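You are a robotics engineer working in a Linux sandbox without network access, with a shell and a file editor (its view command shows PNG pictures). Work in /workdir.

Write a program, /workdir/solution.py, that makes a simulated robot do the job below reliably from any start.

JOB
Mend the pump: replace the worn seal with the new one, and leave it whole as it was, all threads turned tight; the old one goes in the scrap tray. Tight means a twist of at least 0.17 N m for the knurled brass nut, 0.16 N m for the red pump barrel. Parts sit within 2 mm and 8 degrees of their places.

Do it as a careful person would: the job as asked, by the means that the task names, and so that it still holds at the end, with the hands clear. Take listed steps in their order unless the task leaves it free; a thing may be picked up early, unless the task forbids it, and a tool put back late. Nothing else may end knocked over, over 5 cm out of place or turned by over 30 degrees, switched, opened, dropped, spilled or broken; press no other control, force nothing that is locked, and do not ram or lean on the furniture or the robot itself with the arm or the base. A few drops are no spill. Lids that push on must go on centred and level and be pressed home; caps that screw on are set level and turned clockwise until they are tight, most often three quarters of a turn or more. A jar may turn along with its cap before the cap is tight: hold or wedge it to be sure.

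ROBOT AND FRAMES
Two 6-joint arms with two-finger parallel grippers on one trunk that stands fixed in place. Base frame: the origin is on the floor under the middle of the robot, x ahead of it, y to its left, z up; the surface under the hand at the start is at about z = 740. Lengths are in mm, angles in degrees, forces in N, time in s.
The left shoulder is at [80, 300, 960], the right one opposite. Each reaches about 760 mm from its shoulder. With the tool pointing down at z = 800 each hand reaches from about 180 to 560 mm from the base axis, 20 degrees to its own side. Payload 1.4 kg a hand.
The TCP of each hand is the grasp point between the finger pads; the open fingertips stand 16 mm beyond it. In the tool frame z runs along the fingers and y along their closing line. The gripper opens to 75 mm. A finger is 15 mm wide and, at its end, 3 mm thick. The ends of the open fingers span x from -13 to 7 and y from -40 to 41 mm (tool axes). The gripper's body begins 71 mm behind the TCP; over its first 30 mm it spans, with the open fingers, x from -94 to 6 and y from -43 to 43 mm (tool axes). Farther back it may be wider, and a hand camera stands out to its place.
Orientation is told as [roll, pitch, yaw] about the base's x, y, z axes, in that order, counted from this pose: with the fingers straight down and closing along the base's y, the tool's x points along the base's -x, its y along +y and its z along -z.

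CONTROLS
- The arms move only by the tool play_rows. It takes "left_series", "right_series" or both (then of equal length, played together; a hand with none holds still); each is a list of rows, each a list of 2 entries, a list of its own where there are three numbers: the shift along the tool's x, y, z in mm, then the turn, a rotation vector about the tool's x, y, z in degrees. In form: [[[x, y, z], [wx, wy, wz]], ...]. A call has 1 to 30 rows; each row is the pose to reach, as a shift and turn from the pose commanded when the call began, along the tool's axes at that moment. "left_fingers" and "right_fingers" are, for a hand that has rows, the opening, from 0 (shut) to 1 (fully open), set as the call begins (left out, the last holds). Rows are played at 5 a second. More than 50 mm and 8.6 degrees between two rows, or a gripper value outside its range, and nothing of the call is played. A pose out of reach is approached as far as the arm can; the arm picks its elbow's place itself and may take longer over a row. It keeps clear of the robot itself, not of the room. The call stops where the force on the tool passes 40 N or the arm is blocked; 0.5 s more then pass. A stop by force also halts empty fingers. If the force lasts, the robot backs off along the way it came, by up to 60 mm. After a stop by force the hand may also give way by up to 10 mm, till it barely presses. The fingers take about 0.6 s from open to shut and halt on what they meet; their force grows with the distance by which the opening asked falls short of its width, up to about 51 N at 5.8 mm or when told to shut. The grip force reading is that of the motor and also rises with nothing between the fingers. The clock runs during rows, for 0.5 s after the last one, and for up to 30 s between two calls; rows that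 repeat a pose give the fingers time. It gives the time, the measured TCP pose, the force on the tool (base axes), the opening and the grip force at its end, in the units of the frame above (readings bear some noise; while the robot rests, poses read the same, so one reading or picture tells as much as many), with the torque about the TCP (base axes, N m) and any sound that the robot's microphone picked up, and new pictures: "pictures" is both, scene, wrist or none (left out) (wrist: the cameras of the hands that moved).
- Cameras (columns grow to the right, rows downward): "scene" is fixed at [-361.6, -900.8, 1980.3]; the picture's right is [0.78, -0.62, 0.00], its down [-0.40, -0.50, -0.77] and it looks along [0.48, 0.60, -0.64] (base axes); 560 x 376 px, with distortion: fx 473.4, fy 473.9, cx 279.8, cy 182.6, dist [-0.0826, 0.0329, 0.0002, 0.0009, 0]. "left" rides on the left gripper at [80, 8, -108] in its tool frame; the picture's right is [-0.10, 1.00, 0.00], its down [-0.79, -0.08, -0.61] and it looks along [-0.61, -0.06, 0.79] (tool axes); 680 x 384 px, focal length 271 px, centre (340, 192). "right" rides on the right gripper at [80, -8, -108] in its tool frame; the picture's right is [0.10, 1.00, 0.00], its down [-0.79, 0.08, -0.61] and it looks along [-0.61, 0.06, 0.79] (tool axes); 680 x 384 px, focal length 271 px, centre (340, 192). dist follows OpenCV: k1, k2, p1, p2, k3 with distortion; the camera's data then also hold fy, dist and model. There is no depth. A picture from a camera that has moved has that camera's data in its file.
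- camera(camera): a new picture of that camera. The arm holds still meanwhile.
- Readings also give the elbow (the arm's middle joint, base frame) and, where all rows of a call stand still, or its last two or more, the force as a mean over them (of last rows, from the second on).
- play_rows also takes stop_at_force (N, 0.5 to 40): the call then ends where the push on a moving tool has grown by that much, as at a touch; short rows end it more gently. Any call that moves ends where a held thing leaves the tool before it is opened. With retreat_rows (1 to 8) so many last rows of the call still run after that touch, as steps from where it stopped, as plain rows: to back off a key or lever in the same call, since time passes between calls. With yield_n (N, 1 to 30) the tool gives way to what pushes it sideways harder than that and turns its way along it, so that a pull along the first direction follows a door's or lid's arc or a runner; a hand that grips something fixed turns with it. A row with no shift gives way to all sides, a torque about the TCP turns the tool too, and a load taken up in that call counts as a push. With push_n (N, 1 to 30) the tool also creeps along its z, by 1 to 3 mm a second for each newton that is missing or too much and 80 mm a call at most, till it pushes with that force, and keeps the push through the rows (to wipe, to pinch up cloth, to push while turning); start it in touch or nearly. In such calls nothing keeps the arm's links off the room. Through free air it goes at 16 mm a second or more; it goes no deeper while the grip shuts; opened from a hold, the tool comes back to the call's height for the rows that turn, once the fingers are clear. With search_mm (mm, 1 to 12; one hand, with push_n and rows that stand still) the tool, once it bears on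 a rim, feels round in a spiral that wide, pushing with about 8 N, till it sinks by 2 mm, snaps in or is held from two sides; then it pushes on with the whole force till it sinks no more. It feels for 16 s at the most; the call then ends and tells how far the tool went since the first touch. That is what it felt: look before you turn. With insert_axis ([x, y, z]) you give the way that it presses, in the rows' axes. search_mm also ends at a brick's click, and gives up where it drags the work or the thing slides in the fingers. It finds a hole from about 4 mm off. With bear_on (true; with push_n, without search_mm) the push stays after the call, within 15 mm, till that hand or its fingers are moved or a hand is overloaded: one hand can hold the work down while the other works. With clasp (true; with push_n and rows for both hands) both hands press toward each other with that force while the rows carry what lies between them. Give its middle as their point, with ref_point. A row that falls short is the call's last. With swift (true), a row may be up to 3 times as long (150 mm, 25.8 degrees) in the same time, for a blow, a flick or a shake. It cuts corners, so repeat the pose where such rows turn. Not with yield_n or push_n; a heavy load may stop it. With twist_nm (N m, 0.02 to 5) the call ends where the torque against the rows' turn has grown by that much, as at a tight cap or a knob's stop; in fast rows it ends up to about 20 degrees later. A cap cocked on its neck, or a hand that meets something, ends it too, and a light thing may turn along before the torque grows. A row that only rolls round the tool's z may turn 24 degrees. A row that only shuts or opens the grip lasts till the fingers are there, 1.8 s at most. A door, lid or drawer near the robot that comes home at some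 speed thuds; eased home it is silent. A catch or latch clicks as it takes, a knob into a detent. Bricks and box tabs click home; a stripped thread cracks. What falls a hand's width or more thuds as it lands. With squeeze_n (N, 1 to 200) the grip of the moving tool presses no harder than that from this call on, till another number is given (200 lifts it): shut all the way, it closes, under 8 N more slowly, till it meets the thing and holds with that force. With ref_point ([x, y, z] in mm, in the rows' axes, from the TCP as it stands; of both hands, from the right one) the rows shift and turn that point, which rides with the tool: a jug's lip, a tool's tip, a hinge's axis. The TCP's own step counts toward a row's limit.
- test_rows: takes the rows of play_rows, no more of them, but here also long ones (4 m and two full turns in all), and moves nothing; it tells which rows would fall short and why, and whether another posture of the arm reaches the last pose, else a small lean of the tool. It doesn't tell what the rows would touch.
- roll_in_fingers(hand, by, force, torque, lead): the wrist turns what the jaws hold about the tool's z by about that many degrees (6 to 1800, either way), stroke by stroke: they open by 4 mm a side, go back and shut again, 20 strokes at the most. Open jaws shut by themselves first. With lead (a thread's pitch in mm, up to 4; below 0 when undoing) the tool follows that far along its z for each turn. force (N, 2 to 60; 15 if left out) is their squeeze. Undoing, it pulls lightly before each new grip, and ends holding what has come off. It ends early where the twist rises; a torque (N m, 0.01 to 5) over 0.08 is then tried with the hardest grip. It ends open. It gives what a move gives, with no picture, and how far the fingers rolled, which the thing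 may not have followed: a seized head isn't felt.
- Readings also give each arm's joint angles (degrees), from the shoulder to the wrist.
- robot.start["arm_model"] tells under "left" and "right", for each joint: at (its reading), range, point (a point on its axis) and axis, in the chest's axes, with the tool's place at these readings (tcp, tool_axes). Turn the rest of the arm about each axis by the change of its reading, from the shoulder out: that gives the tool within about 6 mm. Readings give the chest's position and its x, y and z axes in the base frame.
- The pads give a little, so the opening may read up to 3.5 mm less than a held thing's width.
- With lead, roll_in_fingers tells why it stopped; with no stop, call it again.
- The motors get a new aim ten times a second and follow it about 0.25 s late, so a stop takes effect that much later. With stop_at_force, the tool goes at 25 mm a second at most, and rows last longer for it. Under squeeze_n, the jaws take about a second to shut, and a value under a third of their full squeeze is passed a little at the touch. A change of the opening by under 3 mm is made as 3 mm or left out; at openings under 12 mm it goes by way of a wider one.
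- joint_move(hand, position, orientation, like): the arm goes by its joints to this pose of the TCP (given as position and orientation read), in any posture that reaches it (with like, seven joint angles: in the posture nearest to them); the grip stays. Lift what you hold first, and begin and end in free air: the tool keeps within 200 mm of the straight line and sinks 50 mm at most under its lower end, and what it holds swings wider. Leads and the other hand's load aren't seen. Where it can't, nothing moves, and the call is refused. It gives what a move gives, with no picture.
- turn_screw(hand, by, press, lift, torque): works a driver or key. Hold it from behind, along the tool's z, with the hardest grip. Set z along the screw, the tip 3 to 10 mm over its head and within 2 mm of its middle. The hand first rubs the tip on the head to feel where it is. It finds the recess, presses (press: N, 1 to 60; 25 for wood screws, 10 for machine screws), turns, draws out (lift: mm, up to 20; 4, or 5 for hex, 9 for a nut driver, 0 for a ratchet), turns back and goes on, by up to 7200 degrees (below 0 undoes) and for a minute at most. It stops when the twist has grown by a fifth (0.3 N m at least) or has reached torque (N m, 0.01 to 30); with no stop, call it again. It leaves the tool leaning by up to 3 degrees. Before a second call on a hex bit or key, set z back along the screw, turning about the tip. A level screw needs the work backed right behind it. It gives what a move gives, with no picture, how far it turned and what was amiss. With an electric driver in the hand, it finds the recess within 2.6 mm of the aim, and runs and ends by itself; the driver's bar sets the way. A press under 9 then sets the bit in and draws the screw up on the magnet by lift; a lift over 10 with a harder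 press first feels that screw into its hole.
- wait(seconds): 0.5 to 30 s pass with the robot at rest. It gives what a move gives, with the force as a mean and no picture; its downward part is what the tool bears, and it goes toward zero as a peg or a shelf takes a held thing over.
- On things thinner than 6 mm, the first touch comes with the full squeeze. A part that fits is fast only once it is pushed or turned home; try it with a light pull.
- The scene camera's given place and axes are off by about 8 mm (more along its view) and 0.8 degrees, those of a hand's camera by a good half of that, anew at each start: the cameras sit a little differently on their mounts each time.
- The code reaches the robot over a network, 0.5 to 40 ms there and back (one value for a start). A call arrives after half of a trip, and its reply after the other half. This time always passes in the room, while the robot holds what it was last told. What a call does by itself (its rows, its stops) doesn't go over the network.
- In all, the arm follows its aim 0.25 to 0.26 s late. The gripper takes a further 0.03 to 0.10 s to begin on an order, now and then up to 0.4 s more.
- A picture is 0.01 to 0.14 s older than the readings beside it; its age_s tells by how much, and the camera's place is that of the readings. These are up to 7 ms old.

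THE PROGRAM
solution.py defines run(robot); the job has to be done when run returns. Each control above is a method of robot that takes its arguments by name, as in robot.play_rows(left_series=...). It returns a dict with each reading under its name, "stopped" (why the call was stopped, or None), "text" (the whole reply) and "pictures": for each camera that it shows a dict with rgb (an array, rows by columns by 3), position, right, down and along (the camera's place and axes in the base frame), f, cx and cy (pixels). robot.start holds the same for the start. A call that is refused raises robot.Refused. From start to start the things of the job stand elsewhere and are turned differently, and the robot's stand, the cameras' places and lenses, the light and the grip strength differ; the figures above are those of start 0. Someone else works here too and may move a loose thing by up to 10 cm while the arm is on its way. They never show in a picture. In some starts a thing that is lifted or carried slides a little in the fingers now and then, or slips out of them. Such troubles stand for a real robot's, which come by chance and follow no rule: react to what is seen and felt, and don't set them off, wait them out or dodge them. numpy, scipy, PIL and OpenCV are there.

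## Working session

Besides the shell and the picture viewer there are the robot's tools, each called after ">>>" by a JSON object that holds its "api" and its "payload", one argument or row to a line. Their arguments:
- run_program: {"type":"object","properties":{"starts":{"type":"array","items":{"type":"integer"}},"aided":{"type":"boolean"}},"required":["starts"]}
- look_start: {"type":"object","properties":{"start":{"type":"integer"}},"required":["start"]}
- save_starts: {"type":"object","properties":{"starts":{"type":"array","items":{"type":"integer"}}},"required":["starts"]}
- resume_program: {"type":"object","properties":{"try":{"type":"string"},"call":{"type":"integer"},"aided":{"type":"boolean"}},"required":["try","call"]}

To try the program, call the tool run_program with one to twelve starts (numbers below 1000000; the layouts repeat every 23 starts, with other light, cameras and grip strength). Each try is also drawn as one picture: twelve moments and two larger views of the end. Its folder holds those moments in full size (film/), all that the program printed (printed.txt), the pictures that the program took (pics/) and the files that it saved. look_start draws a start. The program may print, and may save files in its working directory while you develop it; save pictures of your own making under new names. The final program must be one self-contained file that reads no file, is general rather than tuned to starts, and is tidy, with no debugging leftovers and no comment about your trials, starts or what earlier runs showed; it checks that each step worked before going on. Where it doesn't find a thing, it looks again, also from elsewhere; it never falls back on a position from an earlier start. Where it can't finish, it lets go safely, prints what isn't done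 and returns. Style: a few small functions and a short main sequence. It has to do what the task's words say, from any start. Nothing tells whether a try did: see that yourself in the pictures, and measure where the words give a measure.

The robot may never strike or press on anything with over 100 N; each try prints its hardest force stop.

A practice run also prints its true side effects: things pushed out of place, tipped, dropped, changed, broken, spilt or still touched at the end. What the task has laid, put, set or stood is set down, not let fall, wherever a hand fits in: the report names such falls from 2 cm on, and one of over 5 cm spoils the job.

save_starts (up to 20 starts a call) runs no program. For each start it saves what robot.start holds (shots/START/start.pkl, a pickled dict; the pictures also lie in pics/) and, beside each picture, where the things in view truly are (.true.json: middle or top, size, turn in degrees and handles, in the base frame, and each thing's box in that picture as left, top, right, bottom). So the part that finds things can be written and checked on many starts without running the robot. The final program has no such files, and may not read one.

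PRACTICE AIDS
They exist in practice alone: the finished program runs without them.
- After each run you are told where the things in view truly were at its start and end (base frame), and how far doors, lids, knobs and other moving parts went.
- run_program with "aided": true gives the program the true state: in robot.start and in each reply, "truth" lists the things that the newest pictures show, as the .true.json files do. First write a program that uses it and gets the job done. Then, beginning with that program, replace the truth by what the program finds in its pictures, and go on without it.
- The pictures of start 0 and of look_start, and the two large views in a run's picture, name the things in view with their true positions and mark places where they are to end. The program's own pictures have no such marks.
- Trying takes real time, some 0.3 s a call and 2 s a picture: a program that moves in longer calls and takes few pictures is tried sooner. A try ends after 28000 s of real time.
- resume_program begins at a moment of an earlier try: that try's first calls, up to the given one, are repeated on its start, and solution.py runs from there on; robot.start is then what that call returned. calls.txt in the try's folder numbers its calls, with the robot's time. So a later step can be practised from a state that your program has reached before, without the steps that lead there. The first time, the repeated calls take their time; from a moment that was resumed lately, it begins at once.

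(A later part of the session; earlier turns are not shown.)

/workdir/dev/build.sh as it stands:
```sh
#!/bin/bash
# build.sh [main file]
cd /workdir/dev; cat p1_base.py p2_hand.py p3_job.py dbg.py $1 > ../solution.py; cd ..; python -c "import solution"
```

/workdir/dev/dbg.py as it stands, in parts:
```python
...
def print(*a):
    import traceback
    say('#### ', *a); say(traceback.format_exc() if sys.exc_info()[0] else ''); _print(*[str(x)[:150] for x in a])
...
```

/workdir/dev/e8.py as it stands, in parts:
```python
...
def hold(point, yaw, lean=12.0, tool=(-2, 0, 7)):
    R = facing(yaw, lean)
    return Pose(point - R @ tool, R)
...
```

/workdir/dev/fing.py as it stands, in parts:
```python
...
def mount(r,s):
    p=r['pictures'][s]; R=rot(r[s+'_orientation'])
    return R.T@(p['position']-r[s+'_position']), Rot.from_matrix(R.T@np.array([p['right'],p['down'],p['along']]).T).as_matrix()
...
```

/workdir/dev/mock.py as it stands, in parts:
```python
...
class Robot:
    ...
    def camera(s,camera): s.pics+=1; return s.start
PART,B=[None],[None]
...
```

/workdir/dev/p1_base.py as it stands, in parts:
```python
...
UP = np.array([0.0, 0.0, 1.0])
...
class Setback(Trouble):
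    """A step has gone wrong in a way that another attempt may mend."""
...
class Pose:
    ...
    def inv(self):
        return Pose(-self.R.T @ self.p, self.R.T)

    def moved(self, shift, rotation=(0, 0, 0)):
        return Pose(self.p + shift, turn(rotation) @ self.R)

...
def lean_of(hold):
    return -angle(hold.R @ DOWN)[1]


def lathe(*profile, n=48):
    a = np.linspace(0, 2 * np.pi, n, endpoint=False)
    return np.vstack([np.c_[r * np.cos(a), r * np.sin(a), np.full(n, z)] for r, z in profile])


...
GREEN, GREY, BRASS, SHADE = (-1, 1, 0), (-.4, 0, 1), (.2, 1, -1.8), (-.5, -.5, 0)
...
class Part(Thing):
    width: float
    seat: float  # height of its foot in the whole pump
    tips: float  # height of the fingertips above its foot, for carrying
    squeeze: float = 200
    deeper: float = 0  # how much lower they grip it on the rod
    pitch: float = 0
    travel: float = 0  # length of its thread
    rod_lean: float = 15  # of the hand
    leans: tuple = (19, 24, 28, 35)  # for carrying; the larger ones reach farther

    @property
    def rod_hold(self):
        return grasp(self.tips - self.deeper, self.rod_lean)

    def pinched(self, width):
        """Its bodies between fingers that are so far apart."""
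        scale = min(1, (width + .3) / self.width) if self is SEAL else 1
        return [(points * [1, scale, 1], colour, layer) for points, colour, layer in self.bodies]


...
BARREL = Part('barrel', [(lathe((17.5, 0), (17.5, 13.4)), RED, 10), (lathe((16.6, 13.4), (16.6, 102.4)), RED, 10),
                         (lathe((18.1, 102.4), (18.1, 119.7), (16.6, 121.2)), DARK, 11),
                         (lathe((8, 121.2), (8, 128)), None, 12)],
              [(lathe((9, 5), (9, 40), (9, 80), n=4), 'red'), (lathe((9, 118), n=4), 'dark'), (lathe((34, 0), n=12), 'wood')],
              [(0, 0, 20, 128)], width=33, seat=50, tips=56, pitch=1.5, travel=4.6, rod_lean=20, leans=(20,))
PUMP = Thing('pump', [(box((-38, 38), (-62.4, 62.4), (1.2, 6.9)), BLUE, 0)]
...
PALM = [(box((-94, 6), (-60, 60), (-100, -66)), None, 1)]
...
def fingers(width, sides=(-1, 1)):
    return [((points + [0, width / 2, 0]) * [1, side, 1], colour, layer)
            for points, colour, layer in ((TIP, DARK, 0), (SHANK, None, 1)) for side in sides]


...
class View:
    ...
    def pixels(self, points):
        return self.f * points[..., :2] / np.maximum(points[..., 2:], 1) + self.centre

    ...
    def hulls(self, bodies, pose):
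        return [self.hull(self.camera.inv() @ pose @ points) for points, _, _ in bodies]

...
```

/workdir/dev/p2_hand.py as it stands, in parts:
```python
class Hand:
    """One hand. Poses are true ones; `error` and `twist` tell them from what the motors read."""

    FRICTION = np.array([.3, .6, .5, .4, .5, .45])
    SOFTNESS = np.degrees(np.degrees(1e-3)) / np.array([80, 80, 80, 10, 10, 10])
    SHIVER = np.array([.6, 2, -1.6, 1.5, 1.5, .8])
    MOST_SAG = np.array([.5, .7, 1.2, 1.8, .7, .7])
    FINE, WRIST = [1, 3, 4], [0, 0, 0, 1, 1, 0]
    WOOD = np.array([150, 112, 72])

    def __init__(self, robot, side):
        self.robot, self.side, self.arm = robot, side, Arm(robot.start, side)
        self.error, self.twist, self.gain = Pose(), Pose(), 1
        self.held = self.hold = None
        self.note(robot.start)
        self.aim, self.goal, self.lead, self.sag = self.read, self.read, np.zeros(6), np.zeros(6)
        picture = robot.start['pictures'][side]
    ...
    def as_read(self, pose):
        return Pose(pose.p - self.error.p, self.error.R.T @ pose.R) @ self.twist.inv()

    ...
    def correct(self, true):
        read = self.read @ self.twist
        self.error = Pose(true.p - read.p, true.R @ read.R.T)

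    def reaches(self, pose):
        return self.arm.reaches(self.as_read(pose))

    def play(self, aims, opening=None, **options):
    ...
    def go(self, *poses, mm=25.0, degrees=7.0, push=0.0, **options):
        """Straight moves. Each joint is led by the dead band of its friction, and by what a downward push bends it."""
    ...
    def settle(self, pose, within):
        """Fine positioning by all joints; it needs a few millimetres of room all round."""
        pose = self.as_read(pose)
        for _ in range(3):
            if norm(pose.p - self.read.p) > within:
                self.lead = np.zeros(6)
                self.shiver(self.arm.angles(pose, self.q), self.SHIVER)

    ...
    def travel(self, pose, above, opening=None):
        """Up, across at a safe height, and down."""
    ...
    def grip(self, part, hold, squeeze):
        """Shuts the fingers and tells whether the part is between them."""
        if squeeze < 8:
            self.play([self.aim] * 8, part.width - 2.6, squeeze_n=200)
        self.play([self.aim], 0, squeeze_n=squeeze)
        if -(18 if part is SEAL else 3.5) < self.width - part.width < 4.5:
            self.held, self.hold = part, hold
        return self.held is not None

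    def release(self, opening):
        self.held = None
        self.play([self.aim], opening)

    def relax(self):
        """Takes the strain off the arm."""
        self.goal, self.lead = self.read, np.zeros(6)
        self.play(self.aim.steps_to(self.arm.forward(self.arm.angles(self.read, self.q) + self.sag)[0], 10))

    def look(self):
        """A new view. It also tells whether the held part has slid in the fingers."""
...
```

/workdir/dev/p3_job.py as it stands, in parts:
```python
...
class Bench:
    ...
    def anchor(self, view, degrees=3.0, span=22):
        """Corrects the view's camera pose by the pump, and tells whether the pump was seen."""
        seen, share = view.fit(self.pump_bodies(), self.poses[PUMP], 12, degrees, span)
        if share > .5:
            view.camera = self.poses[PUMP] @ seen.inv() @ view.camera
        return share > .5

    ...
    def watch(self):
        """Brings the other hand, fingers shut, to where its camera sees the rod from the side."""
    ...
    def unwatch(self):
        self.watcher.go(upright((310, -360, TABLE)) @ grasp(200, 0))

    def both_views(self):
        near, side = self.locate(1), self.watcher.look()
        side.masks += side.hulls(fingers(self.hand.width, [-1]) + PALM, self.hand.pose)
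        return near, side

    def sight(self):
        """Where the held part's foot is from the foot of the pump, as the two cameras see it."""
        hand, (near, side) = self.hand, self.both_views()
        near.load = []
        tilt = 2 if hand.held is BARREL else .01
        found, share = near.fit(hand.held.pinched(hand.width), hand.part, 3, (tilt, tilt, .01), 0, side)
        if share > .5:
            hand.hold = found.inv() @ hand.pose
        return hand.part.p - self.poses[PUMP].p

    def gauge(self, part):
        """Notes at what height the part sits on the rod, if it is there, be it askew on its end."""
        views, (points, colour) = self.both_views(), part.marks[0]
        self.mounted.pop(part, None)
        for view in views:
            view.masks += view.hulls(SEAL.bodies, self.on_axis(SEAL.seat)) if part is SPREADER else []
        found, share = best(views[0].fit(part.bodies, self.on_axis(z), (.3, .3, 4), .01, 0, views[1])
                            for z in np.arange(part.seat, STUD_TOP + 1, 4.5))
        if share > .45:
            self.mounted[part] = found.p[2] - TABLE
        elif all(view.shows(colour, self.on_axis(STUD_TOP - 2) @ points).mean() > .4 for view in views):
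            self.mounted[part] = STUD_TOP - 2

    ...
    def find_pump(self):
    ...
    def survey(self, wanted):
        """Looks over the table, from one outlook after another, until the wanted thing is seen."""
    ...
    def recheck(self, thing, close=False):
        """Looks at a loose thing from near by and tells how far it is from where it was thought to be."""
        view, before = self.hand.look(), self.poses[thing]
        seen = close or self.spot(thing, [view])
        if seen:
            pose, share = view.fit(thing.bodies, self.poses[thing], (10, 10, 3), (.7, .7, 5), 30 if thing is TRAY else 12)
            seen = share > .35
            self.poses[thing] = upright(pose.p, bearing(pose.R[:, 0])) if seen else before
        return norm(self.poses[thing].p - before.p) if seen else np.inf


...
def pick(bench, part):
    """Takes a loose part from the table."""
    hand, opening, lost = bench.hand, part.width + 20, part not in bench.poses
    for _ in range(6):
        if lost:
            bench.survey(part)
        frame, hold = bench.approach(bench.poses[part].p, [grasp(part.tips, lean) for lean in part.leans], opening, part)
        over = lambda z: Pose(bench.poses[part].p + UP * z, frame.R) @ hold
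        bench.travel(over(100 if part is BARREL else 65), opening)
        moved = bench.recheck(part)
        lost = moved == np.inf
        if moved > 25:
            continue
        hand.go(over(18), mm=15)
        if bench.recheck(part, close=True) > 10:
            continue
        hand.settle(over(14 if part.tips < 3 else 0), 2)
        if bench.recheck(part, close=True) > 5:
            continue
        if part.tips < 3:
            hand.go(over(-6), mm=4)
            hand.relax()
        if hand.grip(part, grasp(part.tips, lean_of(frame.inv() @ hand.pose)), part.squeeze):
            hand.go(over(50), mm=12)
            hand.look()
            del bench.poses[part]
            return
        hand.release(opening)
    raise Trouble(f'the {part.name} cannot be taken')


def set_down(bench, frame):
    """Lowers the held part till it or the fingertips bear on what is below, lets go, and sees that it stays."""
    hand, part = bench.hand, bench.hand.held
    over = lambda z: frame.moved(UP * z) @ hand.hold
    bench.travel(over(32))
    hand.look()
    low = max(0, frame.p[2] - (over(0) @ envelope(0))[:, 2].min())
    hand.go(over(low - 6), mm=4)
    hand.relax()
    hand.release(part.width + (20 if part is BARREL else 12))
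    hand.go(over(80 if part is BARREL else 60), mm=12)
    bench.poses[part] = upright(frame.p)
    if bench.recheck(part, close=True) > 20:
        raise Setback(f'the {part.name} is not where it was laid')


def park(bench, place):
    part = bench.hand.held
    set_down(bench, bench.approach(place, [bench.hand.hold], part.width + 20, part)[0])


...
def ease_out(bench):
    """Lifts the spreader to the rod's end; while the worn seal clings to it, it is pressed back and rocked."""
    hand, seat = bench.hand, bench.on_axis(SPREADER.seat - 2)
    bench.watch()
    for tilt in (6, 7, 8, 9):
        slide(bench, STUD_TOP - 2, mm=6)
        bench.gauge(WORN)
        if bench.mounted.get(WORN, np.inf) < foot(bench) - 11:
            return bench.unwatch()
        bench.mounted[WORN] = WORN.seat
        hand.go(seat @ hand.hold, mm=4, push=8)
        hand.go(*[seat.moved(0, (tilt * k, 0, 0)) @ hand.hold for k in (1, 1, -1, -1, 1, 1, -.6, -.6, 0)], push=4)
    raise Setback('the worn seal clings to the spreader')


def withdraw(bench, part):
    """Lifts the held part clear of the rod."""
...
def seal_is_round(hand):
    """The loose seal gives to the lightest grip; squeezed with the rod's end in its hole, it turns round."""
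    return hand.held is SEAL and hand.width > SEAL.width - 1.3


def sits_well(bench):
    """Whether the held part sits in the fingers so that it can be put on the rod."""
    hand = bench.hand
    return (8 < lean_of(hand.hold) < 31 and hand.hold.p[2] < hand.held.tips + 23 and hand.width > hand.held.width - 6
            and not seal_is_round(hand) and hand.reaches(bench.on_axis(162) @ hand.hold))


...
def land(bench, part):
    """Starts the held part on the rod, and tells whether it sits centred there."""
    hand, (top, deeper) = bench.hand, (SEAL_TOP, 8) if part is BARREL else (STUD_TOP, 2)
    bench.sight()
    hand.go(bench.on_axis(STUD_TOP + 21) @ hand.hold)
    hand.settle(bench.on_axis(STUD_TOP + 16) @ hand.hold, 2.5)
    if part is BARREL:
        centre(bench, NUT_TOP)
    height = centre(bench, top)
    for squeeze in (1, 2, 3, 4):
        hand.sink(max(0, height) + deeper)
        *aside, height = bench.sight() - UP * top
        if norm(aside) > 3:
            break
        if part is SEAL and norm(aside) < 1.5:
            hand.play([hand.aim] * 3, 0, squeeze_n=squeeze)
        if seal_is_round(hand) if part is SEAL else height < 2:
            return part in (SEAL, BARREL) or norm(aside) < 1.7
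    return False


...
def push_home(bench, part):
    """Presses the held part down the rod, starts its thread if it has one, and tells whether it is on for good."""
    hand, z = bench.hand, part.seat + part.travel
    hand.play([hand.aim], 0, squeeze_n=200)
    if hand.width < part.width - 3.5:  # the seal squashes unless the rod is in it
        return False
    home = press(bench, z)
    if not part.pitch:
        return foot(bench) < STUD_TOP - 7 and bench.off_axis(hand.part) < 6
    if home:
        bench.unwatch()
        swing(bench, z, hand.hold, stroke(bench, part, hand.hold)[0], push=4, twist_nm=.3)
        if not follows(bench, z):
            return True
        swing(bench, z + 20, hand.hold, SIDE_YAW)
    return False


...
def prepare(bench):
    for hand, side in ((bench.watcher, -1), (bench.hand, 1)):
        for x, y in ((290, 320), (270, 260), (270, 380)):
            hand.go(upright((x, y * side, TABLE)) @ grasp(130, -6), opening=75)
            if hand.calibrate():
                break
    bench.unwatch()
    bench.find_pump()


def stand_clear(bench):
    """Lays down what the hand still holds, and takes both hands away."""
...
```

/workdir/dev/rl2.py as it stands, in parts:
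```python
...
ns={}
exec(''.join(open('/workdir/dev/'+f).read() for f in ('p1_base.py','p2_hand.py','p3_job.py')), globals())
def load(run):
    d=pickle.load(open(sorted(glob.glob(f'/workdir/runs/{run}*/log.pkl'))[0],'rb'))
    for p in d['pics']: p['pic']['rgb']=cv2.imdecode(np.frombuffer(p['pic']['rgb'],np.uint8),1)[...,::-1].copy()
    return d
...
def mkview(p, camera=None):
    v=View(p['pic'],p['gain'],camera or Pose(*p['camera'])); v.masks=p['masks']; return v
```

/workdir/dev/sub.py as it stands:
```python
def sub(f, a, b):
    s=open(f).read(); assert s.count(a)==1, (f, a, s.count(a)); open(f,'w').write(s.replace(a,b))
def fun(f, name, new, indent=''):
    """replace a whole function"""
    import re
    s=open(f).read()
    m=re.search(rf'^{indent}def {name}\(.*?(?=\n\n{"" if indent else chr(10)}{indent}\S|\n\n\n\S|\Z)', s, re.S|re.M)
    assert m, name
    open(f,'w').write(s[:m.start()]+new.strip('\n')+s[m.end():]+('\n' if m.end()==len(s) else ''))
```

```bash
cd /workdir/dev; cat > /tmp/ed.py <<'E'
from sub import *
sub('p1_base.py', "leans: tuple = (19, 24, 28, 35)  # for carrying; the larger ones reach farther", "leans: tuple = (19, 24, 28, 35, 10, 0)  # for carrying; the large ones reach far, the small ones near")
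sub('p1_base.py', "leans=(20,))", "leans=(20, 26))")
sub('p2_hand.py', """        return self.arm.reaches(self.as_read(pose))
""", """        pose = self.as_read(pose)
        return (pose @ np.array([-20, 0, -200]))[0] > self.TRUNK and self.arm.reaches(pose)
""")
sub('p2_hand.py', """    WOOD = np""", """    TRUNK = 262  # the wrist keeps ahead of this x
    WOOD = np""")
sub('p2_hand.py', "self.play([self.aim] * 8, part.width - 2.6", "self.play([self.aim] * 4, part.width - 2.6")
sub('p2_hand.py', """    def release(self, opening):""", '''    def clench(self, squeeze=200):
        self.play([self.aim] * 2, 0, squeeze_n=squeeze)

    def holds_well(self):
        """Whether the held part has neither slid down nor been squashed."""
        part = self.held
        return self.hold.p[2] < part.tips + (23 if part is BARREL else 19.5) and self.width > part.width - 6

    def release(self, opening):''')
fun('p3_job.py', 'locate', '''
    def side_view(self):
        view = self.watcher.look()
        view.masks += view.hulls(fingers(self.hand.width, [-1]) + PALM, self.hand.pose)
        return view

    def locate(self, degrees=3.0, hand=None):
        """Corrects a hand's pose by the pump, and returns the view that did."""
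        hand = hand or self.hand
        for span in (22, 45, 90):
            view = self.side_view() if hand is self.watcher else hand.look()
            if self.anchor(view, degrees, span):
                hand.correct(view.camera @ hand.mount.inv())
                return view
        raise Setback('the pump is not seen')
''', '    ')
sub('p3_job.py', '''    def both_views(self):
        near, side = self.locate(1), self.watcher.look()
        side.masks += side.hulls(fingers(self.hand.width, [-1]) + PALM, self.hand.pose)
        return near, side

''', '')
sub('p3_job.py', "hand, (near, side) = self.hand, self.both_views()", "hand, near, side = self.hand, self.locate(1), self.side_view()")
sub('p3_job.py', "self.both_views(), part.marks[0]", "(self.locate(1), self.side_view()), part.marks[0]")
sub('p3_job.py', "return norm(self.poses[thing].p - before.p) if seen else np.inf", """return norm(((self.poses[thing].p - before.p) @ view.camera.R)[:2 if close else 3]) if seen else np.inf""")
sub('p3_job.py', """            hand.go(over(50), mm=12)
            hand.look()
            del bench.poses[part]
            return
""", """            hand.go(over(40), mm=12)
            hand.look()
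            if hand.holds_well():
                del bench.poses[part]
                return
            lay(bench, Pose(bench.poses[part].p, frame.R))
""")
sub('p3_job.py', """    for _ in range(6):
        if lost:
            bench.survey(part)""", """    for _ in range(8):
        if lost:
            bench.survey(part)""")
sub('p3_job.py', "def set_down(bench, frame):", "def lay(bench, frame):")
sub('p3_job.py', """    bench.travel(over(32))
    hand.look()
    low""", """    low""")
sub('p3_job.py', """def park(bench, place):""", """def set_down(bench, frame):
    bench.travel(frame.moved(UP * 32) @ bench.hand.hold)
    bench.hand.look()
    lay(bench, frame)


def park(bench, place):""")
sub('p3_job.py', """    return (8 < lean_of(hand.hold) < 31 and hand.hold.p[2] < hand.held.tips + 23 and hand.width > hand.held.width - 6
            and not seal_is_round(hand) and hand.reaches""", """    return (hand.holds_well() and not seal_is_round(hand)
            and 8 < lean_of(hand.hold) < 31 and hand.reaches""")
sub('p3_job.py', """            return
        bench.unwatch()
        park(""", """            return
        hand.clench()
        bench.unwatch()
        park(""")
sub('p3_job.py', "for squeeze in (1, 2, 3, 4):", "for squeeze in (1, 5, 7.5, 7.5):")
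sub('p3_job.py', "hand.play([hand.aim] * 3, 0, squeeze_n=squeeze)", "hand.clench(squeeze)")
sub('p3_job.py', "    hand.play([hand.aim], 0, squeeze_n=200)\n", "    hand.clench()\n")
sub('p3_job.py', """        hand.relax()
        withdraw(bench, part)
    raise""", """        hand.clench()
        hand.relax()
        withdraw(bench, part)
    raise""")
sub('p3_job.py', """    bench.find_pump()
""", """    bench.find_pump()
    bench.watch()
    bench.unwatch()
""")
E
PYTHONPATH=. python /tmp/ed.py; cat mock.py | head -70; cat > t_flip.py <<'E'
from rl2 import *
for run in sys.argv[1:]:
    d=load(run); out=[]
    for k,p in enumerate(d['pics']):
        t=p['truth'].get('new seal')
        if p['tag'].startswith('recheck') and p['fits'] and t and p['fits'][-1]['bodies'][0][1]==GREEN:
            f=p['fits'][-1]; v=mkview(p,Pose()); rel=Pose(*f['rel'])
            def lum(pts):
                uv=np.float32(v.pixels(rel@pts))[None]; return cv2.remap(v.rgb[...,1],uv,None,cv2.INTER_LINEAR)[0]
            a,b=lum(lathe((13.2,10),n=24)),lum(lathe((6,10),(9,10),n=12))
            out.append(f"t{t[2]}/{rel.p[2]:.0f}:{np.median(b)/np.median(a):.2f}")
    print(run,' '.join(out[:14]))
E
python t_flip.py 041_start5 045_start10 045_start12 045_start13 045_start14 045_start15 045_start17 045_start18 045_start20 045_start8 036_start4 036_start16 036_start19
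```

```text
# control-flow and reach check with an ideal robot and ideal vision
import sys, json, glob, pickle, time
exec(''.join(open('/workdir/dev/'+f).read() for f in ('p1_base.py','p2_hand.py','p3_job.py')), globals())
class Robot:
    class Refused(Exception): pass
    def __init__(s,n):
        s.start=pickle.load(open(f'/workdir/shots/{n}/start.pkl','rb')); s.t=0; s.pics=0; s.calls=0; s.tw=0; s.far=[]
        s.arm={k:Arm(s.start,k) for k in ('left','right')}; s.q={k:a.rest for k,a in s.arm.items()}; s.w={k:75. for k in s.arm}
        s.pose={k:Pose(s.start[k+'_position'],Rotation.from_euler('xyz',s.start[k+'_orientation'],degrees=True).as_matrix()@DOWN) for k in s.arm}
    def play_rows(s,**o):
        k='left' if 'left_series' in o else 'right'; rows=o[k+'_series']; assert 1<=len(rows)<=30
        prev=Pose()
        for p,w in rows:
            P=Pose(p,turn(w)); assert norm(P.p-prev.p)<=50 and norm(angle(P.R@prev.R.T))<=8.6; prev=P
        s.pose[k]=s.pose[k]@P; q=s.arm[k].solve(s.pose[k],s.q[k])
        if q is None: s.far.append(sys._getframe(3).f_code.co_name)
        else: s.q[k]=q
        if k+'_fingers' in o:
            assert 0<=o[k+'_fingers']<=1
            s.w[k]=o[k+'_fingers']*75 or (PART[0].width if k=='left' else 0)
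        s.t+=len(rows)/5+.5; s.calls+=1
        stop=None
        if o.get('twist_nm')==.25 and B[0].mounted[PART[0]]<=PART[0].seat: stop='torque'
        ja=np.zeros(7); ja[s.arm[k].used]=s.q[k]
        return {k+'_position':s.pose[k].p,k+'_orientation':Rotation.from_matrix(s.pose[k].R@DOWN).as_euler('xyz',degrees=True),k+'_width':s.w[k],
                k+'_torque':[0,0,.1 if len(rows)!=4 else .5],k+'_joint angles':ja,'stopped':stop,'text':''}
    def camera(s,camera): s.pics+=1; return s.start
PART,B=[None],[None]
_persist=persist
def persist(step,bench,part): PART[0],B[0]=part,bench; return _persist(step,bench,part)
View.fit=lambda v,b,g,*a:(g,.9)
View.shows=lambda v,c,p:np.ones(p.shape[:-1],bool)
def search(v,marks,places):
    t=[t for t in (SEAL,WORN,SPREADER,NUT,BARREL,PUMP,TRAY) if t.marks is marks][0]
    return (B[0] and B[0].poses.get(t)) or TRUE[t],.9
View.search=search
Hand.FRICTION=Hand.SOFTNESS=np.zeros(6)
_press=press
def press(b,z): b.hand.go(b.on_axis(z)@b.hand.hold); return _press(b,z)
Hand.calibrate=lambda h:True
_follows=follows
def follows(b,z,*a): r=_follows(b,z,*a); return r and sys._getframe(1).f_code.co_name=='unscrew' and z>=PART[0].seat+PART[0].travel or (slide(b,z) and False)
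_drawn=Arm.drawn_in
def drawn(a,pose):
    r=_drawn(a,pose); d=norm(r.p-pose.p); names=[]; f=sys._getframe(1)
    while f: names.append(f.f_code.co_name); f=f.f_back
    if d>1 and 'approach' not in names: DR[f'{PART[0] and PART[0].name}:'+'<'.join([n for n in names if n not in ('angles','go','<genexpr>','travel')][:1])]=round(d)
    return r
Arm.drawn_in=drawn
for n in map(int,sys.argv[1:]) if sys.argv[1:] else range(23):
    T={}; DR={}; PART[0]=B[0]=None
    for f in glob.glob(f'/workdir/shots/{n}/pics/*.true.json'):
        for t in json.load(open(f))['things']: T[t['name']]=t
    TRUE={t:upright([*T[k]['centre'][:2],TABLE],T[k]['yaw']) for t,k in ((SEAL,'new seal'),(TRAY,'scrap tray'),(PUMP,'red pump barrel'))}
    r=Robot(n); t=time.time(); MSG=[]; _p=print; print=lambda *a:MSG.append(str(a[0])[:50]); run(r); print=_p; DR={k:v for k,v in DR.items() if k.split(':')[1] not in ('pick','fetch','scrap','set_down')}; print(n,set(MSG),'t',round(r.t),'calls',r.calls,'pics',r.pics,'unreached',set(r.far),DR,round(time.time()-t))
041_start5 t0/178:0.40 t0/158:0.34 t0/151:0.30 t0/172:0.37 t0/179:0.41 t0/155:0.30 t0/150:0.30 t180/144:1.06 t180/170:1.16 t180/143:1.03 t180/148:1.07 t180/169:1.26 t180/177:1.21 t180/152:1.26
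045_start10 t0/181:0.40 t0/166:0.34 t0/160:0.38 t0/183:0.37 t0/189:0.34 t0/168:0.35 t0/169:0.30 t0/204:0.41 t0/176:0.35 t0/175:0.33 t0/203:0.38 t0/178:0.34 t0/175:0.34 t0/203:0.39
045_start12 t0/166:0.43 t0/149:0.35 t0/144:0.34 t0/168:0.42 t0/148:0.41 t0/143:0.43 t40/185:0.89 t40/186:0.80 t40/183:1.05 t38/157:0.91 t38/148:0.84 t38/165:0.99 t38/135:0.95 t38/161:0.98
045_start13 t0/185:0.41 t0/161:0.38 t0/156:0.40
045_start14 t0/171:0.42 t0/147:0.42 t0/146:0.42 t32/173:0.55 t32/150:0.69 t31/140:0.57 t31/181:0.57 t31/143:0.55 t31/139:0.56 t31/186:0.51 t31/147:0.52 t31/144:0.54 t9/181:0.45 t9/148:0.45
045_start15 t0/170:0.34 t0/151:0.32 t0/145:0.30
045_start17 t0/172:0.50 t0/153:0.45 t0/151:0.49
045_start18 t0/172:0.41 t0/150:0.35 t0/149:0.42
045_start20 t0/189:0.50 t0/167:0.52 t0/162:0.54 t0/185:0.51 t0/191:0.49 t0/164:0.46 t0/162:0.48
045_start8 t0/183:0.46 t0/162:0.44 t0/158:0.46 t0/180:0.37 t0/157:0.35 t0/158:0.36
036_start4 t0/190:0.46 t0/167:0.42 t0/163:0.47 t0/190:0.49 t0/166:0.40 t0/164:0.50Traceback (most recent call last):
  File "/workdir/dev/t_flip.py", line 3, in <module>
    d=load(run); out=[]
  File "/workdir/dev/rl2.py", line 7, in load
    d=pickle.load(open(sorted(glob.glob(f'/workdir/runs/{run}*/log.pkl'))[0],'rb'))
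                       ~~~~~~~~~~~~~~~~~~~~~~~~~~~~~~~~~~~~~~~~~~~~~~~~~~^^^
IndexError: list index out of range
```

```bash
cd /workdir/dev; python - <<'E'
from sub import *
sub('mock.py', "(PART[0].width if k=='left' else 0)", "(PART[0].width-2.5*(o.get('squeeze_n')==1) if k=='left' else 0)")
E
python mock.py 0 2 5 9 17 19 22 | cut -c1-200; ./build.sh
```

```text
0 {'The pump is mended.'} t 880 calls 416 pics 179 unreached set() {} 6
2 {'The pump is mended.'} t 875 calls 416 pics 179 unreached set() {} 6
5 {'The pump is mended.'} t 874 calls 416 pics 179 unreached set() {} 7
9 {'The pump is mended.'} t 880 calls 416 pics 179 unreached set() {} 6
17 {'The pump is mended.'} t 878 calls 416 pics 179 unreached set() {} 6
19 {'The pump is mended.'} t 878 calls 416 pics 179 unreached set() {} 7
22 {'The pump is mended.'} t 889 calls 416 pics 179 unreached set() {} 7
```

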